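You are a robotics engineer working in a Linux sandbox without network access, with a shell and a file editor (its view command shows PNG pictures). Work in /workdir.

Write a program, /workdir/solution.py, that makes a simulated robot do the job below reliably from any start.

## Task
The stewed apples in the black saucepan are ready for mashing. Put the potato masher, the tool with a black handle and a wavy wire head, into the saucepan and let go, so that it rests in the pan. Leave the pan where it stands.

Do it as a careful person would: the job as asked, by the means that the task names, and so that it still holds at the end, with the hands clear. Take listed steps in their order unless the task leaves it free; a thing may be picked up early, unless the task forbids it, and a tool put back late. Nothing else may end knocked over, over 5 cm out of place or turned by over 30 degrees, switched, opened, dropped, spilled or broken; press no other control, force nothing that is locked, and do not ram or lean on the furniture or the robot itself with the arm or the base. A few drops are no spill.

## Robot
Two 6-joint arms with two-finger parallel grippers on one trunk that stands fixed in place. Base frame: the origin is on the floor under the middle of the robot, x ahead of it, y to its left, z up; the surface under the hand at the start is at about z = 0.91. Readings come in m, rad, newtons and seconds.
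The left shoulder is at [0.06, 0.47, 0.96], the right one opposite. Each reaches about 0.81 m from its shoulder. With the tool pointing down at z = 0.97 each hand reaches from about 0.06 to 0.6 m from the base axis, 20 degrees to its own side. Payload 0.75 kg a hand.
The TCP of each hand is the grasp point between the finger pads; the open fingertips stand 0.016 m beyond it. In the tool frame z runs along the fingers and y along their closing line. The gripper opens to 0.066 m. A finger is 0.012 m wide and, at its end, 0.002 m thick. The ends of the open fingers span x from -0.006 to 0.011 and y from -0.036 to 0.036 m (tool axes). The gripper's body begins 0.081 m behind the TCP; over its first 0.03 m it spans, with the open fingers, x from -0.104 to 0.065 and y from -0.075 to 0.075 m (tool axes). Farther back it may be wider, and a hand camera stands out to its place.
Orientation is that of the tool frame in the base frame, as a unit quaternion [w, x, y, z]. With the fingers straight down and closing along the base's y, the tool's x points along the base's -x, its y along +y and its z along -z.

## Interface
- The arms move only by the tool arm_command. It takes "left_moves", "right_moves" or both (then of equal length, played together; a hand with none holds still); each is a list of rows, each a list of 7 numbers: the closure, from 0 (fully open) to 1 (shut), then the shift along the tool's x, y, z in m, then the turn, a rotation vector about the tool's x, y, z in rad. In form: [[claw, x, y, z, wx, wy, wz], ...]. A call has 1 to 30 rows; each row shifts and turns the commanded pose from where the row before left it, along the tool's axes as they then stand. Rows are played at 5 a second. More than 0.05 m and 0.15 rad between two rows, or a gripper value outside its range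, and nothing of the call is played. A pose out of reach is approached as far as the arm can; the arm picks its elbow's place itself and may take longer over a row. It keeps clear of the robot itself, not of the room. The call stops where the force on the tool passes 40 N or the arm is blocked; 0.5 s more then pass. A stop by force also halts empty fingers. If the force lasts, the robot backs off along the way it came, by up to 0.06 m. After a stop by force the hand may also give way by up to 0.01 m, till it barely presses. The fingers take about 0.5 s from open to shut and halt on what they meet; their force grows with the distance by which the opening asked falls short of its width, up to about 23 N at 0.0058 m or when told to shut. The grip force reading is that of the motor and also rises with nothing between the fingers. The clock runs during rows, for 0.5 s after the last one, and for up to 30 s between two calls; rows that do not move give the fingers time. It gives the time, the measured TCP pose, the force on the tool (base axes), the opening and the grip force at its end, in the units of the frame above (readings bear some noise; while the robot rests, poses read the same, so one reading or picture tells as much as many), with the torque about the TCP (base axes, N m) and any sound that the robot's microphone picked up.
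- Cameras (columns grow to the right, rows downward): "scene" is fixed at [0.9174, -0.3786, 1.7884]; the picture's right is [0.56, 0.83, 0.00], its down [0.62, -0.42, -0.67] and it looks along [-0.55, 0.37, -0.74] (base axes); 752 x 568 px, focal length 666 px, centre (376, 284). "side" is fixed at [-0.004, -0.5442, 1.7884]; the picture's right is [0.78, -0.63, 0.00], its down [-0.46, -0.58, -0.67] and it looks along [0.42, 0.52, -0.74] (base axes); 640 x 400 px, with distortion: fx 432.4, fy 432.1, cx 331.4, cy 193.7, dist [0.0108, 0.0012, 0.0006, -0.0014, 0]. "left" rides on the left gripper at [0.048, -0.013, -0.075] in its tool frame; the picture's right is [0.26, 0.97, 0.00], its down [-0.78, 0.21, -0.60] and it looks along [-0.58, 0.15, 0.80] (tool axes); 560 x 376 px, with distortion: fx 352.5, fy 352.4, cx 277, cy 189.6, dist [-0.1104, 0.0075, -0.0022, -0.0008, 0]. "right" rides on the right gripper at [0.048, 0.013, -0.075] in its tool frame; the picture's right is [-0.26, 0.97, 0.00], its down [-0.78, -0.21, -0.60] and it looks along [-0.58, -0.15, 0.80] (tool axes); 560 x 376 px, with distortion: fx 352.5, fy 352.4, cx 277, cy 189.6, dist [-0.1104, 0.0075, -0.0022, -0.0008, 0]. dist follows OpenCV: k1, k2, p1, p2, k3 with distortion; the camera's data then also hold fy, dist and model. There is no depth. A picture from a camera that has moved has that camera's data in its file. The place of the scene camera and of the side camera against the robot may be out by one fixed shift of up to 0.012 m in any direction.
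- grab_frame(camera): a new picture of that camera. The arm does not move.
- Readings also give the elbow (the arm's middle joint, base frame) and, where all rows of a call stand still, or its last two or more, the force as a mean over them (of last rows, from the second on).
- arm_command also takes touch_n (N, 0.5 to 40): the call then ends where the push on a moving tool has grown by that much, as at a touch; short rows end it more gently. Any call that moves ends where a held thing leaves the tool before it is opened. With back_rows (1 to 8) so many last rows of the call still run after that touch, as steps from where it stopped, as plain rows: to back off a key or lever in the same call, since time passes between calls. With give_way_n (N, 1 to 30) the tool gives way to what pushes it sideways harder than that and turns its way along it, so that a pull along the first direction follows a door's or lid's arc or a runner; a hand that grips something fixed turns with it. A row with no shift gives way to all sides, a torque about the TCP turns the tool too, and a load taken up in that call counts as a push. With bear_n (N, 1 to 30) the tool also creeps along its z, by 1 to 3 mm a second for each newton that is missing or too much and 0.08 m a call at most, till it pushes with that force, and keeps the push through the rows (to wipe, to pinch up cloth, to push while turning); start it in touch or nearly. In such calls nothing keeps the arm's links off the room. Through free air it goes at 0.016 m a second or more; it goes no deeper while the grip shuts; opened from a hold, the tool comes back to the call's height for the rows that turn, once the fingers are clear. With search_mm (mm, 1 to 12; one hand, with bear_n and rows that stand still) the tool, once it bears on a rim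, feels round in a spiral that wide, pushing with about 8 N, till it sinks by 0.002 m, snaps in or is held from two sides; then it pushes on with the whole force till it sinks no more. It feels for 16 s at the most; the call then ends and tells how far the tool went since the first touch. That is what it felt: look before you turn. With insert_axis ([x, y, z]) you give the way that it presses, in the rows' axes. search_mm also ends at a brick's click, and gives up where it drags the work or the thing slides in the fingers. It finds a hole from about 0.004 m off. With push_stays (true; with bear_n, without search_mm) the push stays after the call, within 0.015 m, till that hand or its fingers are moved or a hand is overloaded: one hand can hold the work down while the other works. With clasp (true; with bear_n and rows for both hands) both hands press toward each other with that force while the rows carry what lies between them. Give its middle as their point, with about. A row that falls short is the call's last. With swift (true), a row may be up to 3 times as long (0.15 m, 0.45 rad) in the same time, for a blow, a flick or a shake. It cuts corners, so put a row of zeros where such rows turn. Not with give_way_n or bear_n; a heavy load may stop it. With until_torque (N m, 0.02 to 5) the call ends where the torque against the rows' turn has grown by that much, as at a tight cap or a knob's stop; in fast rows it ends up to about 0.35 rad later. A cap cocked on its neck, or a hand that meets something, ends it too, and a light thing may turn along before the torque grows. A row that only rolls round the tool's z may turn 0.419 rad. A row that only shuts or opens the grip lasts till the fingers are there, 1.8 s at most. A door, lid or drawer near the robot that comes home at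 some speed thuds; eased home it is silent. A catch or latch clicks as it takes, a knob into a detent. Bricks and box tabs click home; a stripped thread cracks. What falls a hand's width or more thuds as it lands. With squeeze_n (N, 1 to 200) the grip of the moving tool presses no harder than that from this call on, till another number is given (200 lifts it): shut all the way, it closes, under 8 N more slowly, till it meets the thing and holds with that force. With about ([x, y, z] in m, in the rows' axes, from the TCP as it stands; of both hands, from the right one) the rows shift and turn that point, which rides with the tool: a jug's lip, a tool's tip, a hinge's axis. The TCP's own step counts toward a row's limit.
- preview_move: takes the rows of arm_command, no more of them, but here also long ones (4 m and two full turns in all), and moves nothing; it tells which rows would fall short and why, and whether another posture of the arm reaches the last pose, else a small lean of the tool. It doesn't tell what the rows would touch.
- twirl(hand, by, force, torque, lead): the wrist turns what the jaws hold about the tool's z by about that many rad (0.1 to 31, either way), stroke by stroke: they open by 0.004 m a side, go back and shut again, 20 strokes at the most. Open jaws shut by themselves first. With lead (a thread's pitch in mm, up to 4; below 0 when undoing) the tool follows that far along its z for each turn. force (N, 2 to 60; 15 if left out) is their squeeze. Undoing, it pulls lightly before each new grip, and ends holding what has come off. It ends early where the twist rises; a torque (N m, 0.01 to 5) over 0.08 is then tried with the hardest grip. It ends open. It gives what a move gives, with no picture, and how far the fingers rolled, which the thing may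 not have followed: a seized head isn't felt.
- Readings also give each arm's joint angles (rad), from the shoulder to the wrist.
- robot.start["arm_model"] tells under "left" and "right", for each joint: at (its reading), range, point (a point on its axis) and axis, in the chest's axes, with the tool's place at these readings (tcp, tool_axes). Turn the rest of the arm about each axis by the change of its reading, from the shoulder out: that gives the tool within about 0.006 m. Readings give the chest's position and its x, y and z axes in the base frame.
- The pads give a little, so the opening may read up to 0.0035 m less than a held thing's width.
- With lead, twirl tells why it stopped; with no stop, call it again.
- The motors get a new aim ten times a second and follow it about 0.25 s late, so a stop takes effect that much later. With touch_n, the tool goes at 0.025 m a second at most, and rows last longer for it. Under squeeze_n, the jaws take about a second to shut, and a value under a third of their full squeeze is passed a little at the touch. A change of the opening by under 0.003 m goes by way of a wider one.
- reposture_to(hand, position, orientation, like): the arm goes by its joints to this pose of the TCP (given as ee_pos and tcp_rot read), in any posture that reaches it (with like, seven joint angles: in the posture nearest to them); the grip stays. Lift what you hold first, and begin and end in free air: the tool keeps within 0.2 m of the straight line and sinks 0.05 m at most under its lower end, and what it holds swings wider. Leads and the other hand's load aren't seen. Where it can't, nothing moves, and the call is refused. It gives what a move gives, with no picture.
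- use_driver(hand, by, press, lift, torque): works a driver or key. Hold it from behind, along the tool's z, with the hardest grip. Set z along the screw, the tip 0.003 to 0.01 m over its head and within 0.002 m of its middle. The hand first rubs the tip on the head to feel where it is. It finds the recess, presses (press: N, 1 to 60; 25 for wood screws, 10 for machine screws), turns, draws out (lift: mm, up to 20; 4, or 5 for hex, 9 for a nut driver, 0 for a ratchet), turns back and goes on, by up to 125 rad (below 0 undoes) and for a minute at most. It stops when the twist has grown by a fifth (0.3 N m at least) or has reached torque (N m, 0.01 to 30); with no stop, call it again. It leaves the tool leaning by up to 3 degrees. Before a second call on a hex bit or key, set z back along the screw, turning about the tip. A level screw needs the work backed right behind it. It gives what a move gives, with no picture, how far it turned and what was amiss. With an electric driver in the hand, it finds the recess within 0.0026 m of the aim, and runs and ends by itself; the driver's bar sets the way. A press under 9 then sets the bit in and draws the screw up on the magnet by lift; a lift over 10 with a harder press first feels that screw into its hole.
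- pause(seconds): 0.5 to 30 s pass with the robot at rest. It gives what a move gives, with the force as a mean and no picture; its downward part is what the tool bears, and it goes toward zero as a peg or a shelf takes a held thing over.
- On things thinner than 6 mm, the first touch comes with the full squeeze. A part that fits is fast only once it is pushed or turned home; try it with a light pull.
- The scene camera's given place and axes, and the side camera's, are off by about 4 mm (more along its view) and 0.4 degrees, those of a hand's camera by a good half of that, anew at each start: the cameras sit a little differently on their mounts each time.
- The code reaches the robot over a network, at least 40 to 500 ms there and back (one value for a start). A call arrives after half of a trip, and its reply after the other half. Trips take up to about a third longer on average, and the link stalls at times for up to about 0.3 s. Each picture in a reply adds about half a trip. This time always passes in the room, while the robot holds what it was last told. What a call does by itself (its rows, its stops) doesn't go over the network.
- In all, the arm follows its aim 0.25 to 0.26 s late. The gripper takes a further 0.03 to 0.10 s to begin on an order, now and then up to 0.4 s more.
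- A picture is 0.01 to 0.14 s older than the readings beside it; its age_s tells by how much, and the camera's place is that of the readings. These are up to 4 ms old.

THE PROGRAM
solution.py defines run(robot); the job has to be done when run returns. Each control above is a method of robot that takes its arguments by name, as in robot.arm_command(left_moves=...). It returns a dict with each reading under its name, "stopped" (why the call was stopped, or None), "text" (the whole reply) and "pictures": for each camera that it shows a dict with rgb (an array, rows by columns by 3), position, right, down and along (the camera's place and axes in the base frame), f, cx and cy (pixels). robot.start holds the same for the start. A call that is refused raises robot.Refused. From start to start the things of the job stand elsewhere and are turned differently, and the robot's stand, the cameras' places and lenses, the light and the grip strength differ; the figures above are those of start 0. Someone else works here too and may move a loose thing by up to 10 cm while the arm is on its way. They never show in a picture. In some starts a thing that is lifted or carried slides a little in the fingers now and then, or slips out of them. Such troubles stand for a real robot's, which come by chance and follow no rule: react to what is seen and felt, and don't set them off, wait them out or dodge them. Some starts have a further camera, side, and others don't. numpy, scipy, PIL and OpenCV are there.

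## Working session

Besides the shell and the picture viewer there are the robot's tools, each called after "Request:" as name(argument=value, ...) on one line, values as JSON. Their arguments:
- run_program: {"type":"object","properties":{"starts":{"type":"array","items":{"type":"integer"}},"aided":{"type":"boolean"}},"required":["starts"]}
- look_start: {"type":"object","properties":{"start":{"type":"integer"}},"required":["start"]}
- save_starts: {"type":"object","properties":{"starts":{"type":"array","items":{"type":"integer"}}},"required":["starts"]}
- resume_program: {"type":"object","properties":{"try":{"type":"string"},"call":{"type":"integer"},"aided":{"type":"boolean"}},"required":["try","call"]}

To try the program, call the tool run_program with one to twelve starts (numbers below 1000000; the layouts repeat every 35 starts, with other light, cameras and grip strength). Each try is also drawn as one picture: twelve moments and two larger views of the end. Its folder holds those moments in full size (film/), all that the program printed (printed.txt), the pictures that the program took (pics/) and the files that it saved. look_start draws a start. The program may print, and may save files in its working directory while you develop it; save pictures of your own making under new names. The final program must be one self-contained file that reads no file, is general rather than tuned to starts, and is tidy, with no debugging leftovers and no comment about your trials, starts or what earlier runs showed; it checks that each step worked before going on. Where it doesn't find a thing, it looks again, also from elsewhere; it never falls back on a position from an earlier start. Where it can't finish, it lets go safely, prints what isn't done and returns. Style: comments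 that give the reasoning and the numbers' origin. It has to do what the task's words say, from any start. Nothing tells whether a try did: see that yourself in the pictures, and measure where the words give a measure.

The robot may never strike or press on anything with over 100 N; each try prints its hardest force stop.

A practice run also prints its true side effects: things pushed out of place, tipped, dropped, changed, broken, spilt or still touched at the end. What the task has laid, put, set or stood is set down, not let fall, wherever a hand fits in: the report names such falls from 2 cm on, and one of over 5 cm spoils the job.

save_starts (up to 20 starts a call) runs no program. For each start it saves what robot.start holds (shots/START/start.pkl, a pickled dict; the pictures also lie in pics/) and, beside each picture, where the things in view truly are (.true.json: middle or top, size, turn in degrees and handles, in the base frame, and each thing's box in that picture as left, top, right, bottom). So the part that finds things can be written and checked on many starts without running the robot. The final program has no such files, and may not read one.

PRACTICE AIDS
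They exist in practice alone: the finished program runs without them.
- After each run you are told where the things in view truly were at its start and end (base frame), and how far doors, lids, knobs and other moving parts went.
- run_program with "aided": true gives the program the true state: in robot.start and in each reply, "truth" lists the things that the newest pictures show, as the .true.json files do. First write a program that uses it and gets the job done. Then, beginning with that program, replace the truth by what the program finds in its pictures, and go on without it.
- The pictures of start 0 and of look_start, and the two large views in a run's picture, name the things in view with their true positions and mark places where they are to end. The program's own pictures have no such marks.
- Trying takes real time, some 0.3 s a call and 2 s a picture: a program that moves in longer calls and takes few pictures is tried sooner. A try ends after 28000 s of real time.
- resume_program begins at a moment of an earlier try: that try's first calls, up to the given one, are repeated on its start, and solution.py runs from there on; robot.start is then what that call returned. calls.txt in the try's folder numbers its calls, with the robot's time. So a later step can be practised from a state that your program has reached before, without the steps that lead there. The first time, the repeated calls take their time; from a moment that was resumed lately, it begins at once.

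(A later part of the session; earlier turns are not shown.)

```bash
cd /workdir; export OMP_NUM_THREADS=1; wc -l src/*.py; cat src/p3.py
```

```text
   45 src/dbg.py
  556 src/p1.py
  508 src/p1_old.py
  328 src/p2.py
  461 src/p3.py
 1898 total


# -------------------------------------------------------------------- moving

class Setback(Exception):
    """A step didn't work; the job is taken up again from a fresh look."""


def between(start, goal, step, angle):
    """Poses on the straight way to goal, at most step and angle apart."""
    shift = goal[:3, 3] - start[:3, 3]
    rotation = Rotation.from_matrix(start[:3, :3].T @ goal[:3, :3]).as_rotvec()
    count = int(max(norm(shift) / step, norm(rotation) / angle)) + 1
    share = np.arange(1, count + 1) / count
    return pose(start[:3, :3] @ turn(rotation, share), start[:3, 3] + share[:, None] * shift)


class Arm:
    """One arm, steered so that its measured pose follows the poses given.

    Friction and weight hold each joint behind its aim, by an angle that
    depends on the way it last turned. These lags are learnt as the arm moves
    and added to the aims.
    """

    def __init__(self, robot, hand):
        self.robot, self.hand = robot, hand
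        self.read(robot.start)
        self.home = self.aim = self.tool
        self.closure = 0.0
        self.held = None                # the masher's pose in the tool frame
        self.way = np.zeros(6, int)     # 1 where a joint's angle last grew
        self.lags = np.zeros((2, 6))
        self.lags[0, 1] = -0.03         # the shoulder's, while it lifts

    def read(self, reply):
        w, x, y, z = reply[f"{self.hand}_tcp_rot"]
        self.tool = pose(Rotation.from_quat([x, y, z, w]).as_matrix(), reply[f"{self.hand}_ee_pos"])
        self.opening = reply[f"{self.hand}_gripper_width"]

    def look(self, close_up=True):
        picture = self.robot.grab_frame(camera=self.hand)["pictures"][self.hand]
        return View(picture, self.tool, self.opening, close_up)

    def play(self, aims):
        """Send the aims as rows. Returns why the arm stopped, if it did."""
        rows = []
        for goal in aims:
            for aim in between(self.aim, goal, 0.049, 0.148):      # a row's limits
                step = inv(self.aim) @ aim
                rotation = Rotation.from_matrix(step[:3, :3]).as_rotvec()
                rows.append([float(value) for value in (self.closure, *step[:3, 3], *rotation)])
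                self.aim = aim
        for first in range(0, len(rows), 30):
            try:
                reply = self.robot.arm_command(**{f"{self.hand}_moves": rows[first:first + 30]})
            except self.robot.Refused as refusal:       # it may have moved all the same
                reply = {**self.robot.pause(seconds=0.5), "stopped": str(refusal)}
            self.read(reply)
            if reply["stopped"]:
                self.aim = self.tool    # after a stop, rows go on from where the tool is
                return reply["stopped"]
        return None

    def track(self, angles):
        """Pass through the joint angles, and learn the lags at the last."""
        each = np.arange(6)
        aims, last = [], joints(self.tool, self.hand)
        for wanted in angles:
            moves = abs(wanted - last) > 0.002
            self.way = np.where(moves, wanted > last, self.way)
            last = np.where(moves, wanted, last)
            aims.append(wanted + self.lags[self.way, each])
        stopped = self.play(tool_pose(np.array(aims), self.hand))
        if not stopped:
            # A larger lag than friction explains comes from a touch.
            lags = aims[-1] - joints(self.tool, self.hand)
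            self.lags[self.way, each] = np.clip(lags, -0.07, [0.03, 0.015, 0.03, 0.07, 0.07, 0.07])
        return stopped

    def follow(self, tools, step):
        """Pass through the tool poses, by about step in each row."""
        path = [self.tool]
        for tool in tools:
            path.extend(between(path[-1], tool, step, 4 * step))
        angles = joints(np.array(path[1:]), self.hand)
        stalls = 0
        while (stopped := self.track(angles)) and stalls < 3:
            # With the elbow nearly straight, its friction alone can read as 40 N.
            now = joints(self.tool, self.hand)
            if "force" not in stopped or now[2] > 0.8:
                break
            passed = norm(angles - now, axis=1).argmin()
            angles = angles[passed:]
            stalls += passed == 0
        return stopped

    def settle(self, goal, tolerance, step=0.01):
        for _ in range(3):
            stopped = self.follow([goal], step)
            if stopped or norm(self.tool[:3, 3] - goal[:3, 3]) < tolerance:
                break
        return stopped

    def set_opening(self, opening):
        self.closure = 1 - opening / FULL_OPENING
        # The fingers need up to 0.5 s to begin and 0.5 s for their way.
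        return self.play([self.aim] * 5)

    def travel(self, goal, scene):
        """Go by the joints to goal, swinging up as far as the way needs."""
        ends = joints(np.array([self.tool, goal]), self.hand)
        count = int((abs(ends[1] - ends[0]) / [0.04, 0.05, 0.07, 0.09, 0.09, 0.1]).max()) + 3
        path = tool_pose(np.linspace(*ends, count), self.hand)
        heights = np.arange(0, 0.3, 0.015)[:, None]
        tools = raised(path, self.hand, heights)
        centres, radii = arm_balls(tools, self.hand)
        points = both_fingers(self.opening)
        if self.held is not None:
            points = np.vstack([points, carried(self.held, MASHER_POINTS)])
        centres = np.concatenate([centres, carried(tools, points)], -2)
        radii = np.r_[radii, [0.005] * len(points)]
        blocked = ((gap_to_pan(centres, scene.pan) - radii < 0.035)
                   | (scene.headroom(centres) - radii < 0.02))
        if self.held is None:
            # The masher counts as a ball round each of five points on its axis.
            for point, radius in zip(carried(scene.masher, xyz(np.linspace(0, 0.24, 5), 0, 0)),
                                     (0.06, 0.06, 0.05, 0.045, 0.045)):
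                blocked |= norm(centres - point, axis=-1) - radii < radius
        need = ((heights + 0.015) * blocked.any(-1)).max(0)
        need = maximum_filter1d(need, 5)
        lift = np.minimum(np.maximum.accumulate(need), np.maximum.accumulate(need[::-1])[::-1])
        return self.follow([*raised(path, self.hand, lift), goal], 0.035)

    def holds(self):
        return self.held is not None and self.opening > 0.015

    def check(self, stopped):
        if self.held is not None and not self.holds():
            raise Setback("the masher slipped out of the fingers")
        if stopped:
            raise Setback(stopped)

    def let_go(self):
        """Open a little and draw the fingers straight back."""
        self.held = None
        for _ in range(3):      # a stop halts the fingers too
            if not self.set_opening(np.clip(self.opening + 0.012, RELEASE_OPENING, FULL_OPENING)):
                break
        self.follow([self.tool @ pose(position=-0.04 * Z)], 0.01)
        self.closure = 0.0


# ------------------------------------------------------------------- the job

def grasp_pose(masher, grip, opening):
    """The tool 2 mm deeper than grip, if the fingertips then clear the counter
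    by 3 mm."""
    tool = unrolled(masher) @ grip
    counter = carried(masher, HOLD * X)[2] - (LYING_HEIGHT - COUNTER)
    lowest = carried(tool, both_fingers(opening))[:, 2].min()
    return shifted(tool, max(counter + 0.003 - lowest, -0.002) * Z)


def by_match(found):
    return found[1]


class Job:
    def __init__(self, robot):
        self.robot = robot
        self.arms = {hand: Arm(robot, hand) for hand in SHOULDERS}
        self.cameras = [name for name in ("scene", "side") if name in robot.start["pictures"]]
        self.scene = None
        self.pans_seen = {}     # where each fixed camera last put the pan
        self.refuted = []       # poses at which a close look showed no masher
        self.resting = None     # the masher from the pan's middle, as a hand saw it in there

    # Looking

    def fixed_views(self):
        return {name: View(self.robot.grab_frame(camera=name)["pictures"][name])
                for name in self.cameras}

    def lookout_views(self):
        """Pictures from both hands, swept 0.3 above the counter."""
        views = {}
        for hand, inward in (("right", 1), ("left", -1)):
            arm = self.arms[hand]
            for waist in (0, 0.55, 1.1):
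                lookout = tool_pose(np.array([inward * waist, 0.1, 0.95, 0, 2.05, 0]), hand)
                arm.check(arm.follow([lookout], 0.03))
                views[hand, waist] = arm.look(close_up=False)
            arm.check(arm.follow([arm.home], 0.03))
        return views

    def locate(self, views):
        """The scene in these views and the masher's match; None without a pan."""
        pans = {name: find_pan(view) for name, view in views.items()}
        pans = {name: pan for name, (pan, match) in pans.items() if match > 0.28}
        if not pans:
            return None, 0
        self.pans_seen = {name: pans[name] for name in self.cameras if name in pans}
        heading = turn(Z, pan_heading([(views[name], pan) for name, pan in pans.items()]))
        pan = pose(heading, np.mean(list((self.pans_seen or pans).values()), 0)[:3, 3])
        for name, seen in pans.items():
            views[name].align(seen @ pose(heading), pan)

        views = list(views.values())
        guesses = [masher for view in views for masher in mashers_on_counter(view)]
        guesses += mashers_at_rim([view for view in views if view.pan is not None], pan)
        expected = [] if self.resting is None else [shifted(self.resting, pan[:3, 3])]
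        fits = []
        for guess in guesses + expected:
            masher, match = fit_masher(views, guess, hold_frame(guess),
                                       [0.005, 0.005, 0.004, 0.2, 0.03, 0.03])
            # What a hand's close look has borne out or refuted counts too.
            fits.append((masher, match + 0.2 * sum(apart(masher, other) < 0.03 for other in expected)
                         - 0.1 * sum(apart(masher, other) < 0.02 for other in self.refuted)))
        masher, match = max(fits, key=by_match)
        return Scene(masher, pan, bare_counter(views[0], masher)), match

    def survey(self):
        """Find pan and masher afresh. Returns the masher's match."""
        scene, match = self.locate(self.fixed_views())
        if match < 0.36:
            scene, match = self.locate({**self.fixed_views(), **self.lookout_views()})
        if scene is None:
            raise Setback("the saucepan is in none of the pictures")
        self.scene, self.resting = scene, None
        if match < 0.28:
            raise Setback("the masher is in none of the pictures")
        return match

    def pan_has_moved(self):
        """Whether the fixed cameras see the rim elsewhere now; if so, follow it."""
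        shifts = []
        for name, view in self.fixed_views().items():
            if name in self.pans_seen:
                before = self.pans_seen[name]
                now, match = fit_pan(view, before, 0.12)
                if match > max(0.25, rim_match(view, before) + 0.15):
                    shifts.append((now - before)[:3, 3] * (1, 1, 0))
        if not shifts or norm(np.mean(shifts, 0)) < 0.006:
            return False
        shift = np.mean(shifts, 0)
        self.scene.pan = shifted(self.scene.pan, shift)
        self.pans_seen = {name: shifted(pan, shift) for name, pan in self.pans_seen.items()}
        return True

    def sight_pan(self, arm, view, spread):
        """Take the pan to be where this hand finds it, tilted by the hand's own error."""
        pan, match = fit(lambda pan, level: rim_match(view, pan, level), self.scene.pan,
                         pose(position=arm.tool[:3, 3]), spread)
        if match < 0.45:
            raise Setback("the saucepan is not where it was seen")
        self.scene.pan = pan

    def sight_masher(self, arm, spread, least):
        guess, view = self.scene.masher, arm.look()
        # An outstretched hand's camera looks over the masher from close by.
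        if view.shows(carried(guess, xyz(HANDLE_X, 0, 0))).mean() < 0.2:
            return
        masher, match = fit_masher([view], guess, hold_frame(guess), spread)
        # Against the pan the masher stands out less.
        at_pan = gap_to_pan(carried(guess, MASHER_POINTS), self.scene.pan).min() < 0.03
        if match < least * (0.7 if at_pan else 1):
            self.refuted.append(guess)
            raise Setback("the masher is not where it was seen")
        self.scene.masher = masher

    def sight_held(self, arm):
        """Follow the masher as it slides or pivots between the pads. Returns
        the view, less what the handle hides."""
        guess, view = arm.tool @ arm.held, arm.look()
        along = guess[:3, 0]
        normal = unit(np.cross(along, arm.tool[:3, 1]))
        frame = pose(np.c_[along, np.cross(normal, along), normal], arm.tool[:3, 3])
        masher, match = fit_masher([view], guess, frame, [0.006, 0.0015, 0.003, 0.1, 0.08, 0.02])
        if match > masher_match([view], guess) + 0.02:
            arm.held = inv(arm.tool) @ masher
        sides = [handle_outline(arm.tool @ arm.held, view.origin, side) for side in (-1, 1)]
        view.hide(np.vstack([outline + 0.002 * outward for outline, outward in sides]))
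        return view

    def sight_resting(self, arm):
        view, scene = arm.look(), self.scene
        self.sight_pan(arm, view, [0.008, 0.008, 0.005, 0.03, 0.03, 0])
        view.align(scene.pan, scene.pan)
        masher, match = resting_masher(view, scene.pan, masher_angles(scene.masher)[0])
        # Apples and steam alone match by 0.1 at the most.
        if match < 0.2 or not head_is_in(masher, scene.pan):
            self.refuted.append(scene.masher)
            raise Setback("the masher is not seen resting in the pan")
        scene.masher, self.resting = masher, shifted(masher, -scene.pan[:3, 3])

    # Handling

    def choose_release(self, grip, hand, near=None, within=1.0):
        costs = release_costs(grip, hand, self.scene)
        if near is not None:
            costs += cost(apart(RELEASES, near), 0, within)
        if not np.isfinite(costs.min()):
            raise Setback("held like this, the masher can't be set into the pan")
        return RELEASES[costs.argmin()]

    def measure_pan(self, arm, grip):
        """Look at the pan from just above the release. This is done first, as
        the masher in the fingers will hide most of the rim."""
        tool = self.scene.pan @ self.choose_release(grip, arm.hand) @ grip @ pose(position=-0.04 * Z)
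        arm.check(arm.travel(raised(tool, arm.hand, 0.06), self.scene))
        self.pan_has_moved()
        self.sight_pan(arm, arm.look(), [0.012, 0.012, 0.006, 0.04, 0.04, 0])

    def hover(self, arm, grip):
        """Look at the masher from above the place of this grip."""
        tool = unrolled(self.scene.masher) @ grip
        middle = (tool[:3, 3] + carried(self.scene.masher, 0.125 * X)) / 2
        arm.check(arm.travel(look_pose(tool, arm.hand, middle), self.scene))
        self.sight_masher(arm, [0.014, 0.014, 0.006, 0.2, 0.06, 0.07], 0.4)

    def close_on(self, arm, grip, opening):
        """Come down on the masher, aim by a last picture and shut the fingers."""
        tool = grasp_pose(self.scene.masher, grip, opening)
        arm.check(arm.follow([raised(tool, arm.hand, 0.07), raised(tool, arm.hand, 0.03)], 0.02))
        self.sight_masher(arm, [0.005, 0.005, 0.004, 0.08, 0.03, 0.03], 0.18)
        arm.closure = 1 - opening / FULL_OPENING
        tool = grasp_pose(self.scene.masher, grip, opening)
        if arm.settle(tool, 0.003, 0.005):      # a fingertip may have met the counter
            arm.settle(shifted(tool, 0.004 * Z), 0.003, 0.005)
        if norm(arm.tool[:3, 3] - tool[:3, 3]) > 0.009:
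            raise Setback("the fingers didn't get round the masher")
        arm.check(arm.set_opening(0))

    def lift(self, arm):
        """Up by 0.04, and away from the pan's wall if that is near."""
        ways = np.vstack([np.zeros(3), circle(0.025, count=12)])
        tools = shifted(raised(arm.tool, arm.hand, 0.04), ways)
        gaps = gap_to_pan(carried(tools @ arm.held, MASHER_POINTS), self.scene.pan) - MASHER_RADII
        return arm.follow([tools[np.minimum(gaps.min(-1), 0.015).argmax()]], 0.01)

    def take(self, arm, grip):
        self.hover(arm, grip)
        self.close_on(arm, grip, GRASP_OPENING)
        # The handle is 0.029 thick; the pads give, and it may sit behind them.
        if not 0.02 < arm.opening < 0.034:
            raise Setback("the fingers missed the handle")
        held = inv(arm.tool) @ self.scene.masher
        arm.held = shifted(held, -carried(held, HOLD * X)[1] * Y)    # the fingers centre it
        arm.check(self.lift(arm))
        self.sight_held(arm)

    def drag(self, arm, grip):
        self.hover(arm, grip)
        plan = plan_drag(self.scene, arm.hand)      # anew, as millimetres of reach count
        if not np.isfinite(plan.cost):
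            raise Setback("the masher is out of reach")
        self.close_on(arm, plan.grip, FULL_OPENING)
        if arm.opening < 0.0005:
            raise Setback("the fingers missed the masher")
        goal = shifted(plan.drag_to, (arm.tool[2, 3] + 0.012 - plan.drag_to[2, 3]) * Z)
        arm.check(arm.follow([shifted(arm.tool, 0.012 * Z), goal, shifted(goal, -0.008 * Z)], 0.01))
        arm.let_go()

    def park(self, arm, spot):
        arm.check(arm.travel(raised(spot @ inv(arm.held), arm.hand, 0.04), self.scene))
        self.sight_held(arm)
        tool = spot @ inv(arm.held)
        arm.check(arm.follow([raised(tool, arm.hand, 0.02)], 0.01))
        # A stop by force here is the counter, so it is as good as arriving.
        arm.settle(raised(tool, arm.hand, 0.006), 0.003, 0.005)
        arm.let_go()

    def put_in(self, arm):
        def tool_before(way):
            return self.scene.pan @ drawn_back(release, way) @ inv(arm.held)

        release = None
        for _ in range(3):
            release = self.choose_release(inv(arm.held), arm.hand, release)
            arm.check(arm.travel(raised(tool_before(ENTRY), arm.hand, 0.1), self.scene))
            self.sight_held(arm)
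            if not self.pan_has_moved():
                break
        release = self.choose_release(inv(arm.held), arm.hand, release, 0.05)
        entry = tool_before(ENTRY)
        arm.check(arm.follow([raised(entry, arm.hand, 0.07), entry], 0.015))
        if norm(arm.tool[:3, 3] - entry[:3, 3]) > 0.02:
            raise Setback("something is in the way into the pan")
        self.sight_held(arm)
        # On the last stretch the rim shows beside the handle, so that one
        # picture holds both it and the masher.
        for way in (0.016, 0, 0, 0):
            release = self.choose_release(inv(arm.held), arm.hand, release, 0.03)
            arm.check(arm.settle(tool_before(way), 0.004, 0.007))
            view = self.sight_held(arm)
            with suppress(Setback):
                self.sight_pan(arm, view, [0.004, 0.004, 0.002, 0.015, 0.015, 0])
            masher, pan = arm.tool @ arm.held, self.scene.pan
            if way == 0 and head_is_in(masher, pan) and balance_margin(masher, pan) > 0.011:
                break
        else:
            raise Setback("the masher didn't get far enough into the pan")
        self.scene.masher = masher
        arm.let_go()
        arm.check(arm.follow([raised(arm.tool, arm.hand, 0.07)], 0.015))
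        self.sight_resting(arm)

    def recover(self, arm):
        """Get the hand empty and back to where it started."""
        if arm.holds():
            self.lift(arm)
            spots, costs = parking_spots(self.scene)
            costs += reach_cost(spots @ inv(arm.held), arm.hand, self.scene, RELEASE_OPENING)
            with suppress(Setback):
                self.park(arm, spots[costs.argmin()] if np.isfinite(costs).any() else self.scene.masher)
        if arm.closure > 0:
            arm.let_go()
        for _ in range(3):
            if norm(arm.tool[:3, 3] - arm.home[:3, 3]) > 0.05:
                arm.travel(arm.home, self.scene)

    def step(self, detour):
        """Look, then handle the masher once. True when it is seen in the pan."""
        match = self.survey()
        is_in = head_is_in(self.scene.masher, self.scene.pan)
        if is_in and match > 0.42:
            return True
        plan = make_plan(self.scene, detour)
        if not np.isfinite(plan.cost):
            self.refuted.append(self.scene.masher)
            raise Setback("no hand can grip the masher where it lies")
        arm = self.arms[plan.hand]
        if is_in:
            self.hover(arm, plan.grip)
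            self.sight_resting(arm)
        elif plan.drag_to is not None:
            self.drag(arm, plan.grip)
        elif plan.parking is not None:
            self.take(arm, plan.grip)
            self.park(arm, plan.parking @ inv(unrolled(self.scene.masher)) @ self.scene.masher)
        else:
            self.measure_pan(arm, plan.grip)
            self.take(arm, plan.grip)
            self.put_in(arm)
        return False


def run(robot):
    job = Job(robot)
    for count in range(10):
        try:
            # Detours get dearer each round, so that they come to an end.
            if job.step(detour=1 + 0.2 * count):
                print("Done: the masher rests in the saucepan.")
                return
        except (Setback, robot.Refused) as setback:
            print(f"Trying again: {setback}")
        for arm in job.arms.values():
            job.recover(arm)
    print("Not done: the masher was not seen resting in the saucepan. The hands are empty.")
```

```bash
cd /workdir; export OMP_NUM_THREADS=1; python ev.py 014
```

```text
== 014_start10
  2 locate 0.51 [ 529 -132  945] [-4 -4  1] err [0 2 6]
  2 plan 2.11 right (-42 0 -1) park [ 450 -225] -75 
  19 locate 0.52 [ 440 -179  947] [-77  -4   0] err [-1  2  8]
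  19 plan 1.02 right (30 -8 1)  
  40 rim 0.75 held 0.47 d [ 1  0 -2] margin -4 m est 49 true 55 z 1034
  42 rim 0.57 held 0.46 d [-2  0  0] margin 13 m est 32 true 36 z 1026
  49 locate 0.54 [ 365   89 1026] [-175   21  -29] err [1 4 7]
== 014_start32
  2 locate 0.64 [ 935 -215  936] [16 -3  0] err [ 4 -4 -3]
  2 plan 12.26 right (-72 7 -1)  drag
  10 drag/follow/track/play row 28 (right hand): the held thing left the tool; the commanded of 30 [-12.  -4.   0.] [ 0.33  0.24  1.72 -0.03  0.34  0.04]
  15 locate 0.62 [ 707 -276  938] [13 -3  0] err [ 5 -5 -1]
  15 plan 3.98 right (-50 0 -1) park [ 525 -500] 105 
  34 locate 0.57 [ 542 -548  937] [104  -4   0] err [ 4 -6 -2]
  34 plan 0.99 right (30 8 1)  
  57 rim 0.76 held 0.52 d [ 2 -1  0] margin 1 m est 45 true 47 z 1034
  59 rim 0.79 held 0.41 d [ 1  0 -1] margin 18 m est 28 true 31 z 1023
  66 locate 0.66 [ 545  -70 1019] [-87  21  26] err [ 6 -1  1]
== 014_start5
  2 locate 0.48 [ 721 -188  944] [-51  -4   0] err [-1 -2  3]
  2 plan 0.79 right (0 51 1)  drag
  15 locate 0.59 [ 450 -221  943] [-35  -4   1] err [-1  1  4]
  15 plan 2.42 right (-26 0 1) park [ 400 -100] 150 
  33 locate 0.59 [ 427 -107  943] [156  -5   0] err [-2  2  4]
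  33 plan 0.86 left (30 8 1)  
  53 rim 0.76 held 0.54 d [ 4 -1 -1] margin -3 m est 48 true 54 z 1040
  55 rim 0.60 held 0.48 d [ 1 -2 -1] margin 13 m est 32 true 38 z 1031
  62 locate 0.60 [ 486  130 1018] [ 97  22 -10] err [-2  0  1]
== 014_start7
  2 locate 0.63 [510 -82 942] [-154   -5    2] err [-10  -1   3]
  2 plan 1.43 right (6 0 1) park [400 -75] 105 
  19 locate 0.62 [ 393 -105  946] [107  -4   0] err [-7  0  7]
  19 plan 0.42 left (30 0 1)  
  39 rim 0.79 held 0.50 d [ 6 -8  0] margin -11 m est 57 true 52 z 1034
  43 rim 0.79 held 0.49 d [-4  3  2] margin 20 m est 27 true 31 z 1032
  50 locate 0.75 [ 579  183 1022] [ 92  22 -34] err [-8  0  4]
```

```bash
cd /workdir; cat src/p1.py
```

```text
"""Put the potato masher into the saucepan and let go.

The masher is longer than the pan is wide and its handle is the heavy end. It
stays in only with its head down in the apples against one wall and its handle
leaning on the opposite rim, so that is how it is set down. It is held at the
front of its handle, where the fingers end up inside the rim. Where no arm can
both take it so and set it in gently, it is first moved to a bare piece of the
counter from which one can.

Masher and pan are found by fitting their shapes to the pictures: roughly with
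the fixed cameras, then exactly with the camera of the hand that acts, whose
errors it shares with the fingers. Units are m and rad; a pose is a 4 x 4
matrix in the base frame, and most functions take whole arrays of them.
"""
from contextlib import suppress
from dataclasses import dataclass

import cv2
import numpy as np
from numpy import radians
from numpy.linalg import inv, norm
from scipy.ndimage import maximum_filter1d
from scipy.spatial.transform import Rotation


# ------------------------------------------------------------------ geometry

X, Y, Z = np.eye(3)


def turn(axis, angle=1.0):
    """Rotation matrices for the rotation vectors angle * axis."""
    vector = np.asarray(angle, float)[..., None] * axis
    matrix = Rotation.from_rotvec(vector.reshape(-1, 3)).as_matrix()
    return matrix.reshape(vector.shape[:-1] + (3, 3))


def pose(rotation=np.eye(3), position=np.zeros(3)):
    position = np.asarray(position, float)
    shape = np.broadcast_shapes(rotation.shape[:-2], position.shape[:-1])
    result = np.zeros(shape + (4, 4))
    result[..., :3, :3] = rotation
    result[..., :3, 3] = position
    result[..., 3, 3] = 1
    return result


def shifted(frame, shift):
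    return pose(position=shift) @ frame


def carried(frame, points):
    """Base coordinates of points that are given in a frame."""
    points = np.asarray(points, float)
    if points.ndim == 1:
        return frame[..., :3, :3] @ points + frame[..., :3, 3]
    return points @ np.swapaxes(frame[..., :3, :3], -1, -2) + frame[..., None, :3, 3]


def xyz(x, y, z):
    return np.stack(np.broadcast_arrays(x, y, z), -1).astype(float)


def unit(vector):
    return vector / (norm(vector, axis=-1, keepdims=True) + 1e-12)


def grid(*values):
    """All combinations of the values, one flat array for each argument."""
    return [a.ravel() for a in np.meshgrid(*values, indexing="ij")]


def circle(radius, height=0.0, count=90):
    angle = np.linspace(0, 2 * np.pi, count, endpoint=False)
    return xyz(radius * np.cos(angle), radius * np.sin(angle), height)


# -------------------------------------------------------------------- shapes
# Sizes of the masher, the pan and the fingers are measured from pictures.

COUNTER = 0.91

# Masher frame: origin in the middle of the wavy head, x along the handle to
# its end, y across the wire frame.
HANDLE_X = np.linspace(0.143, 0.239, 13)
HANDLE_R = np.interp(HANDLE_X, [0.143, 0.16, 0.19, 0.226, 0.239],
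                     [0.0137, 0.0145, 0.0136, 0.0158, 0.0151])
# Each end is a rounded ring: its x, its radius and that of the rounding.
HANDLE_ENDS = (0.140, 0.0085, 0.005), (0.241, 0.003, 0.012)
HOLD = 0.158        # x at which it is held: the bulge at the handle's front
BALANCE = 0.183     # x of the centre of mass: the handle outweighs the wire
WIRE_R = 0.002
BEND = 0.0086       # radius of the head's four arches
LYING_HEIGHT = COUNTER + 0.020      # of its axis at HOLD, on the counter
LYING_SLOPE = radians(-4)           # the head props the front up


def wire_points():
    """Points 5 mm apart along the wire. Its halves differ by half a turn."""
    arc = np.linspace(0, np.pi, 7)
    bend_y, bend_z = BEND * np.cos(arc), BEND * np.sin(arc)
    half = np.vstack([
        [(0.135, 0.004, 0), (0.127, 0.0056, 0), (0.1046, 0.0334, 0),
         (0.058, 0.0435, 0), (0, 0.0435, 0), (0, 4 * BEND, 0)],
        xyz(0, 3 * BEND + bend_y, -0.018 - bend_z),
        xyz(0, BEND + bend_y, 0.021 + bend_z),
        [(0, 0, 0)]])
    length = np.r_[0, np.cumsum(norm(np.diff(half, axis=0), axis=1))]
    steps = np.arange(0.002, length[-1], 0.005)
    half = np.stack([np.interp(steps, length, c) for c in half.T], -1)
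    return np.vstack([half, half[::-1] * (1, -1, -1)])


WIRE = wire_points()
MASHER_POINTS = np.vstack([WIRE[::3], xyz(HANDLE_X, 0, 0)])
MASHER_RADII = np.r_[np.full(len(WIRE[::3]), WIRE_R), HANDLE_R]

# Pan frame: origin in the middle of the rim, x towards the pan's handle.
RIM_RADIUS = 0.101
RIM_WIDTH = 0.004
RIM_HEIGHT = COUNTER + 0.112
PAN_DEPTH = 0.091       # down to where the apples bear the head
APPLE_DEPTH = 0.059     # down to their top
PAN_HANDLE = xyz(np.linspace(0.13, 0.28, 31), 0,
                 np.interp(np.arange(31), [0, 16, 30], [-0.002, 0.018, 0.02]))
PAN_HANDLE_R = 0.014
RESTING_SLOPE = radians(24)     # of the masher, from the far wall up to the rim


def masher_pose(point, yaw, slope, roll, at=HOLD):
    """The masher with its axis through point at x = at; yaw and slope are the
    handle's direction."""
    rotation = turn(Z, yaw) @ turn(-Y, slope) @ turn(X, roll)
    return pose(rotation, point - at * rotation[..., 0])


def lying_pose(x, y, yaw, roll=0.0):
    return masher_pose(xyz(x, y, LYING_HEIGHT), yaw, LYING_SLOPE, roll)


def masher_angles(masher):
    yaw, pitch, roll = Rotation.from_matrix(masher[:3, :3]).as_euler("ZYX")
    return yaw, -pitch, roll


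def unrolled(masher):
    """The masher's frame, turned about its axis till its y is level."""
    along = masher[..., :3, 0]
    across = unit(np.cross(Z, along))
    return pose(np.stack([along, across, np.cross(along, across)], -1), masher[..., :3, 3])


def hold_frame(masher):
    return unrolled(masher) @ pose(position=HOLD * X)


def apart(masher, other):
    """How far the head or the handle's end lies from that of the other pose."""
    ends = xyz([0, HANDLE_X[-1]], 0, 0)
    return norm(carried(masher, ends) - carried(other, ends), axis=-1).max(-1)


def finger_points(opening, side, thickness=1.0):
    """Points on a finger's back (thickness 1) or pad (0) in the tool frame.
    It widens from its tip to 0.048 x 0.023 at 0.061 behind it."""
    along, across = grid(np.linspace(0, 1.15, 9), np.linspace(-1, 1, 3))
    x = (1 - along) * (0.0025 + 0.0075 * across) + along * 0.024 * across
    y = opening / 2 + thickness * (0.003 + 0.02 * along)
    return xyz(x, side * y, 0.016 - 0.061 * along)


# -------------------------------------------------------------------- seeing

def blurred(image, sigma):
    return cv2.GaussianBlur(image, (0, 0), sigma)


def ramp(value, low, high):
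    return np.clip((value - low) / (high - low), 0, 1)


class View:
    """A picture with its camera model and the feature maps for the fits.

    The maps come in three levels, coarse to fine. For a hand's camera, tool
    and opening tell where the fingers hide the view. A close-up needs to show
    only a small part of the masher.
    """

    def __init__(self, picture, tool=None, opening=None, close_up=True):
        self.origin = np.array(picture["position"], float)
        self.axes = np.array([picture[k] for k in ("right", "down", "along")], float)
        self.focal = np.array([picture["f"], picture.get("fy", picture["f"])])
        self.centre = np.array([picture["cx"], picture["cy"]])
        self.distortion = picture.get("dist")
        self.on_hand = tool is not None
        self.close_up = close_up and self.on_hand
        self.pan = None
        rgb = np.ascontiguousarray(picture["rgb"], np.uint8)

        self.open = np.ones(rgb.shape[:2], np.float32)
        if self.on_hand:
            for side in (-1, 1):
                mount = xyz([-0.02, 0.028], side * (opening / 2 + 0.055), -0.058)
                finger = np.vstack([finger_points(opening, side, t) for t in (0, 1.4)] + [mount])
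                self.hide(carried(tool, finger))

        # The bright part of a picture is mostly counter, which serves as the
        # white against which exposure and colour cast are taken out.
        grey = rgb.mean(2, dtype=np.float32)
        white = np.median(rgb[grey >= np.percentile(grey, 75)], axis=0).astype(np.float32)

        def lightness_and_yellow(image):
            log = np.log((image.astype(np.float32) + 12) / (white + 12))
            return log.mean(2), (log[..., 0] + log[..., 1]) / 2 - log[..., 2]

        # A median over twice the wire's width wipes the wire out. Against that
        # it is lighter or darker on plain ground and greyer on the apples.
        self.light, yellow = lightness_and_yellow(blurred(rgb, 0.6))
        ground, ground_yellow = lightness_and_yellow(
            cv2.medianBlur(rgb, 31 if self.on_hand else 9))
        self.apples = ramp(ground_yellow, 0.2, 0.35)
        thin = (self.apples * ramp(ground_yellow - yellow, 0.12, 0.35)
                + (1 - self.apples) * ramp(abs(self.light - ground), 0.03, 0.16))

        self.blur = (7.0, 3.0, 1.2) if self.on_hand else (2.5, 1.4, 0.8)     # px
        wire_px = 2.5 if self.on_hand else 0.6
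        widths = [np.hypot(b, wire_px) for b in self.blur]
        self.wires = [(blurred(thin, w) - blurred(thin, 3 * w)) * gain
                      for w, gain in zip(widths, (4.0, 2.6, 2.2))]
        # Apples count as light ground behind the black handle.
        self.grey = grey / white.mean() + 0.5 * ramp(yellow, 0.25, 0.5)
        self.greys = [blurred(self.grey, b) for b in self.blur]
        # The bare rim is lighter than the pan and bluer than the apples.
        blue = rgb[..., 2].astype(np.float32)
        self.blues = [np.log(blurred(blue, b) + 12) - blurred(np.maximum(yellow, 0), b)
                      for b in self.blur]
        # The direction of edges, as a doubled angle so that a wire's two add up.
        fine = np.log(blurred(blue, 0.7) + 0.25 * white[2])
        dx, dy = cv2.Sobel(fine, -1, 1, 0) / 8, cv2.Sobel(fine, -1, 0, 1) / 8
        edges = np.dstack([dy * dy - dx * dx, -2 * dx * dy]) / (dx * dx + dy * dy + 0.03 ** 2)[..., None]
        self.wires = [np.dstack([wires, gain * blurred(edges, b)])
                      for wires, b, gain in zip(self.wires, self.blur, (2.2, 1.6, 1.4))]

    def project(self, points):
        local = (points - self.origin) @ self.axes.T
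        depth = np.maximum(local[..., 2], 1e-3)
        x, y = local[..., 0] / depth, local[..., 1] / depth
        if self.distortion is not None:
            k1, k2, p1, p2, k3 = self.distortion
            # Capped, as the polynomial folds back outside the picture.
            x, y = np.clip(x, -9, 9), np.clip(y, -9, 9)
            r = np.minimum(x * x + y * y, 1.6)
            gain = 1 + r * (k1 + r * (k2 + r * k3))
            x, y = (x * gain + 2 * p1 * x * y + p2 * (r + 2 * x * x),
                    y * gain + 2 * p2 * x * y + p1 * (r + 2 * y * y))
        return (np.stack([x, y], -1) * self.focal + self.centre).astype(np.float32)

    def sample(self, image, points, border=cv2.BORDER_REPLICATE):
        pixels = self.project(points)
        table = pixels.reshape(-1, pixels.shape[-2], 2)
        # cv2.remap takes fewer than 32768 rows at a time.
        parts = [cv2.remap(image, table[i:i + 30000], None, cv2.INTER_LINEAR, borderMode=border)
                 for i in range(0, len(table), 30000)]
        return np.vstack(parts).reshape(pixels.shape[:-1] + image.shape[2:])

    def shows(self, points):
        """1 for points in view and 0 for those that are hidden."""
        shown = self.sample(self.open, points, cv2.BORDER_CONSTANT)
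        if self.pan is None:
            return shown
        # The part of the line of sight under the rim, seen from above, must
        # not cross the pan's wall.
        start, sight = points - self.pan[:3, 3], self.origin - points
        start, run = start[..., :2], sight[..., :2] * np.maximum(-start[..., 2:] / sight[..., 2:], 0)
        share = np.clip(-(start * run).sum(-1) / ((run * run).sum(-1) + 1e-9), 0, 1)
        nearest = norm(start + share[..., None] * run, axis=-1)
        farthest = np.maximum(norm(start, axis=-1), norm(start + run, axis=-1))
        return shown * ((nearest > RIM_RADIUS) | (farthest < RIM_RADIUS))

    def align(self, seen, pan):
        """Correct the camera's pose so that the pan it has seen is at pan."""
        correction = pan @ inv(seen)
        self.origin, self.axes = carried(correction, self.origin), self.axes @ correction[:3, :3].T
        self.pan = pan
        # The pan's handle would pass for the masher's, and its rim for wire.
        self.hide(carried(pan, (PAN_HANDLE[:, None] + circle(PAN_HANDLE_R + 0.004, count=8)).reshape(-1, 3)))
        rim = self.project(carried(pan, circle(RIM_RADIUS))).round().astype(np.int32)
        for wires, blur in zip(self.wires, self.blur):
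            cv2.polylines(wires, [rim], True, 0, round(2 * blur) + (8 if self.on_hand else 2))

    def hide(self, points):
        """Leave out the part of the picture that a convex thing takes up."""
        outline = cv2.convexHull(self.project(points).round().astype(np.int32))
        cv2.fillConvexPoly(self.open, outline, 0)

    def blur_size(self, points, level):
        """The length that the blur of a level spans at these points."""
        distance = norm(points - self.origin, axis=-1, keepdims=True)
        return distance * self.blur[level] / self.focal[0]


def seen_mean(values, shown, least):
    """Mean over the points in view; it fades where under a share least are."""
    return (values * shown).sum(-1) / np.maximum(shown.sum(-1), least * shown.shape[-1])


def both(first, second):
    """A mean of two cues in which the weaker counts double."""
    return (first + second + np.minimum(first, second)) / 3


def wire_match(view, masher, level):
    """How well something thin lies under the wire and runs its way."""
    points = carried(masher, WIRE)
    thin, straight, slant = np.moveaxis(view.sample(view.wires[level], points), -1, 0)
    u, v = np.moveaxis(unit(np.gradient(view.project(points), axis=-2)), -1, 0)
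    aligned = straight * (u * u - v * v) + slant * 2 * u * v
    found = both(np.clip(thin, -0.3, 1.2), np.clip(aligned, -0.3, 1.2))
    return seen_mean(found, view.shows(points), 0.15 if view.close_up else 0.5)


def handle_outline(masher, eye, side):
    """Points on one side of the handle's outline as seen from eye, and the
    outward directions there."""
    base, axis = masher[..., None, :3, 3], masher[..., None, :3, 0]
    to_eye = np.cross(axis, np.cross(eye - base, axis))
    near = np.minimum(HANDLE_R[:, None] / norm(to_eye, axis=-1, keepdims=True), 1)
    across = unit(np.cross(axis, to_eye))
    outward = [near * unit(to_eye) + side * np.sqrt(1 - near ** 2) * across]
    points = [base + HANDLE_X[:, None] * axis + HANDLE_R[:, None] * outward[0]]
    fan = radians([[15], [45], [75]])
    for facing, (x, ring, rounding) in zip((-1, 1), HANDLE_ENDS):
        centre = base + x * axis
        ahead = facing * np.cross(across, unit(centre - eye))
        outward.append(side * np.cos(fan) * across + np.sin(fan) * ahead)
        radial = unit(np.cross(axis, np.cross(outward[-1], axis)))
        points.append(centre + ring * radial + rounding * outward[-1])
    return np.concatenate(points, -2), np.concatenate(outward, -2)


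def handle_match(view, masher, level):
    """How well the handle's outline parts dark inside from lighter outside.
    An edge that lacks its partner on the other side counts half."""
    contrast, shown = [], []
    for side in (-1, 1):
        outline, outward = handle_outline(masher, view.origin, side)
        step = 1.5 * view.blur_size(outline, level) * outward
        inside = view.sample(view.greys[level], outline - step)
        outside = view.sample(view.greys[level], outline + step)
        contrast.append(np.clip(1.7 * (outside - inside) / (outside + 0.08), -0.2, 1.2))
        shown.append(view.shows(outline + step))
    excess = (contrast[0] - contrast[1]) * shown[0] * shown[1] / 2
    contrast = [contrast[0] - np.maximum(excess, 0), contrast[1] + np.minimum(excess, 0)]
    return seen_mean(np.concatenate(contrast, -1), np.concatenate(shown, -1),
                     0.3 if view.close_up else 0.8)


def masher_match(views, masher, level=2):
    """From 0.5 to 0.9 for a masher in plain view, and less for anything else.
    The best two views count, as it may be hidden in the others."""
    matches = np.sort([both(wire_match(view, masher, level), handle_match(view, masher, level))
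                       for view in views], axis=0)[-2:]
    return 0.3 * matches[0] + 0.7 * matches[-1]


def rim_match(view, pan, level=2):
    """How well the bare rim stands out against the pan's dark inside."""
    radius = RIM_RADIUS - RIM_WIDTH / 2 * view.on_hand
    points = carried(pan, circle(radius, count=180 if view.on_hand else 90))
    tangent = np.cross(pan[..., None, :3, 2], points - pan[..., None, :3, 3])
    outward = unit(np.cross(points - view.origin, tangent))
    blur = view.blur_size(points, level)
    step = (1.5 * blur if view.on_hand else RIM_WIDTH / 2 + 2 * blur) * outward
    inner, rim, outer = (view.sample(view.blues[level], points + k * step) for k in (-1, 0, 1))
    if view.on_hand:
        # From close by it is a band. Its inner edge counts, by its length in the picture.
        weight = view.shows(points - step) * view.shows(points + step) / blur[..., 0]
        return seen_mean(np.tanh((outer - inner) / 0.8), weight * blur.mean(-2),
                         0.1 if view.close_up else 0.45)
    # From afar it is a line, and the counter outside it may be lighter still.
    scale = (0.15, 0.3, 0.45)[level]
    over_inner, over_outer = np.tanh((rim - inner) / scale), np.tanh((rim - outer) / scale)
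    line = np.maximum(np.minimum(over_inner, over_outer), 0)
    return seen_mean(0.3 * over_inner + line, view.shows(points), 0.45)


def fit(match, guess, frame, spread, tries=1500):
    """The pose near guess that matches best, and its match.

    spread holds the expected errors of guess: three shifts and three turns
    about the axes of frame. A cloud of trial poses is drawn together round
    its best members (the cross-entropy method), from blurred to sharp maps.
    """
    random = np.random.default_rng(0)
    local = inv(frame) @ guess

    def poses(errors):
        errors = errors * spread
        return frame @ pose(turn(errors[..., 3:]), errors[..., :3]) @ local

    cloud = random.normal(size=(tries, 6)) * random.uniform(0.1, 1.4, (tries, 1))
    for level in [0] * 4 + [1] * 6 + [2] * 12:
        # An error of twice the spread has to gain 0.03 in match.
        merit = match(poses(cloud), level) - 0.0075 * (cloud ** 2).sum(1)
        best = cloud[np.argsort(-merit)[:30]]
        scatter = 1.7 * np.cov(best.T) + 1e-4 * np.eye(6)
        cloud = np.vstack([best[:5], random.multivariate_normal(best[:15].mean(0), scatter, 220)])
    result = poses(best[0])
    return result, float(match(result, 2))


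def fit_masher(views, guess, frame, spread):
    return fit(lambda masher, level: masher_match(views, masher, level), guess, frame, spread)


def best_mashers(views, guesses, spread, keep):
    """Fit the few best of many guesses that differ from one another."""
    merit = np.concatenate([masher_match(views, guesses[i:i + 4000], 0)
                            for i in range(0, len(guesses), 4000)])
    fits = []
    for _ in range(keep):
        i = merit.argmax()
        fits.append(fit_masher(views, guesses[i], hold_frame(guesses[i]), spread)[0])
        rolled_alike = abs(guesses[:, :3, 1] @ guesses[i, :3, 1]) > 0.8
        merit[(apart(guesses, guesses[i]) < 0.025) & rolled_alike] = -1
    return fits


# A map of the counter in 5 mm cells, out to beyond the arms' reach.
CELL = 0.005
MAP_X, MAP_Y = np.meshgrid(np.arange(0.1, 1.15, CELL), np.arange(-0.9, 0.9, CELL), indexing="ij")


def mashers_on_counter(view):
    """The likeliest poses of a masher that lies on the counter."""
    cells = xyz(MAP_X, MAP_Y, LYING_HEIGHT)
    grey = view.sample(view.greys[2], cells)
    # Only the middles of dark patches as thick as the handle are tried, and only
    # in mostly light surroundings, which leaves out the robot's black table.
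    core = cv2.dilate(grey, np.ones((3, 3)))
    around = cv2.medianBlur((100 * grey).clip(0, 255).astype(np.uint8), 21) / 100
    merit = (around - core) / (around + 0.1) * view.shows(cells) * (core < 0.45) * (around > 0.25)
    merit *= merit > cv2.dilate(merit, np.ones((3, 3))) - 0.03
    spots = np.argsort(-merit, axis=None)[:800]
    spot, yaw = grid(spots, radians(np.arange(0, 360, 6)))
    guesses = masher_pose(cells.reshape(-1, 3)[spot] - 0.002 * Z, yaw, LYING_SLOPE, 0.0,
                          at=HANDLE_X.mean())
    # The head can also lie on a slanting edge, so the roll is left wide.
    return best_mashers([view], guesses, [0.006, 0.004, 0.001, 0.4, 0.02, 0.06], keep=3)


def mashers_at_rim(views, pan):
    """The likeliest poses of a masher that touches the rim.

    With its head or its handle's end down, in the pan or outside, the place
    where it touches fixes its slope. Else it lies level across the pan.
    """
    random = np.random.default_rng(0)
    head_down = random.uniform(0.155, 0.205, 10000)
    end_down = random.uniform(0.0, 0.12, 10000)
    level = random.uniform(0.16, 0.24, 4000)
    at = np.r_[head_down, end_down, level]
    slope = np.r_[np.arcsin(0.085 / head_down), -np.arcsin(0.105 / (0.24 - end_down)),
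                  0.012 / level]
    bearing = random.uniform(0, 2 * np.pi, len(at))
    yaw = bearing + random.normal(0, 0.3, len(at)) + np.pi * (random.random(len(at)) < 0.25)
    point = pan[:3, 3] + xyz(RIM_RADIUS * np.cos(bearing), RIM_RADIUS * np.sin(bearing),
                             np.where(at > HANDLE_X[0], 0.018, 0.005))
    guesses = masher_pose(point, yaw, slope, random.normal(0, 0.4, len(at)), at[:, None])
    return best_mashers(views, guesses, [0.008, 0.005, 0.002, 0.4, 0.03, 0.08], keep=4)


def resting_masher(view, pan, heading):
    """The masher as it rests in the pan with its handle about towards heading:
    (pose, match). As it settles, it may roll along the rim."""
    bearing, askew, roll = grid(heading + radians(np.arange(-32, 33, 2)), radians(np.arange(-12, 13, 3)),
                                radians(np.arange(-90, 90, 15)))
    point = pan[:3, 3] + xyz(RIM_RADIUS * np.cos(bearing), RIM_RADIUS * np.sin(bearing), 0.018)
    guesses = masher_pose(point, bearing + askew, RESTING_SLOPE, roll, at=0.197)
    fits = best_mashers([view], guesses, [0.005, 0.004, 0.003, 0.2, 0.03, 0.04], keep=5)
    matches = masher_match([view], np.array(fits))
    return fits[matches.argmax()], matches.max()


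def fit_pan(view, guess, reach):
    """The upright pan within reach of guess, by its rim: (pose, match)."""
    steps = np.arange(-reach, reach + 1e-6, 0.004)
    guesses = shifted(guess, xyz(*grid(steps, steps), 0))
    guess = guesses[rim_match(view, guesses, 1).argmax()]
    return fit(lambda pan, level: rim_match(view, pan, max(level, 1)), guess, guess,
               [0.004, 0.004, 0.002, 0, 0, 0], tries=300)


def find_pan(view):
    """The rim round the largest patch of apple colour: (pose, match)."""
    cells = xyz(MAP_X, MAP_Y, RIM_HEIGHT - APPLE_DEPTH / 2)
    share = blurred(view.sample(view.apples, cells) * view.shows(cells), 0.04 / CELL)
    # Wood is yellow too, but goes on beyond the size of a pan.
    merit = share - blurred(share, 0.1 / CELL)
    fits = []
    for _ in range(3):
        spot = np.unravel_index(merit.argmax(), merit.shape)
        pan, match = fit_pan(view, pose(position=(*cells[spot][:2], RIM_HEIGHT)), 0.06)
        fits.append((pan, match * ramp(share[spot], 0.1, 0.3)))
        merit[norm(cells - cells[spot], axis=-1) < 0.12] = -1
    return max(fits, key=lambda found: found[1])


def pan_handle_match(view, pan):
    """How well a long edge runs along each side of the pan's handle. The
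    inside is mostly darker, though against the black table not always."""
    bar = carried(pan, PAN_HANDLE)
    across = unit(np.cross(pan[..., None, :3, 0], bar - view.origin))
    offsets = np.arange(0.004, 0.019, 0.002)[:, None, None, None]
    light = np.array([view.sample(view.light, bar + side * offsets * across) for side in (-1, 1)])
    edges = (np.tanh((light[:, 2:] - light[:, :-2]) / 0.15) * view.shows(bar)).mean(-1)
    return edges.max(1).min(0) + abs(edges).max(1).min(0)


def pan_heading(sightings):
    """The direction of the pan's handle from pairs of a view and the pan in it."""
    headings = radians(np.arange(0, 360, 1.5))
    merit = sum(pan_handle_match(view, pose(turn(Z, headings), pan[:3, 3]))
                for view, pan in sightings)
    return headings[(np.roll(merit, 1) + merit + np.roll(merit, -1)).argmax()]


def extent(area):
    """For each cell of a map, how far the area extends round it."""
    return cv2.distanceTransform(area.astype(np.uint8), cv2.DIST_L2, 5) * CELL


def bare_counter(view, masher):
    """For each map cell, how far bare counter extends round it.

    Bare is what can be reached from the masher's place without crossing an
    edge in the picture; the hob, the floor and all things have such edges.
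    """
    light = blurred(view.light, 1.0)
    slope = np.hypot(cv2.Sobel(light, -1, 1, 0), cv2.Sobel(light, -1, 0, 1)) / 8
    plain = cv2.erode(((slope < 0.022) & (view.greys[1] > 0.4)).astype(np.float32), np.ones((3, 3)))
    cells = xyz(MAP_X, MAP_Y, COUNTER)
    plain = view.sample(plain, cells, cv2.BORDER_CONSTANT) > 0.9
    # The masher's place takes in its shadow.
    own = norm(cells[:, :, None, :2] - carried(masher, MASHER_POINTS)[:, :2], axis=-1).min(-1) < 0.04
    _, parts = cv2.connectedComponents((extent(plain & ~own) > 0.008).astype(np.uint8), connectivity=4)
    # Strips under 0.11 wide, like the hob's panel, are not counter.
    wide = np.intersect1d(parts[extent(~own) < 0.03], parts[extent(plain & ~own) > 0.055])
    counter = np.isin(parts, [*wide, parts.flat[extent(plain & ~own).argmax()]]) & plain
    # The masher's place counts too, as far as counter encloses it.
    enclosed = extent(extent(~counter) < 0.15) > 0.145
    bare = (extent(~counter) < 0.008) | (enclosed & (extent(~own) < 0.008))
    # Specks of grain are not things.
    _, parts, sizes, _ = cv2.connectedComponentsWithStats((~bare).astype(np.uint8))
    return extent(bare | (sizes[parts, cv2.CC_STAT_AREA] < 16))
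```

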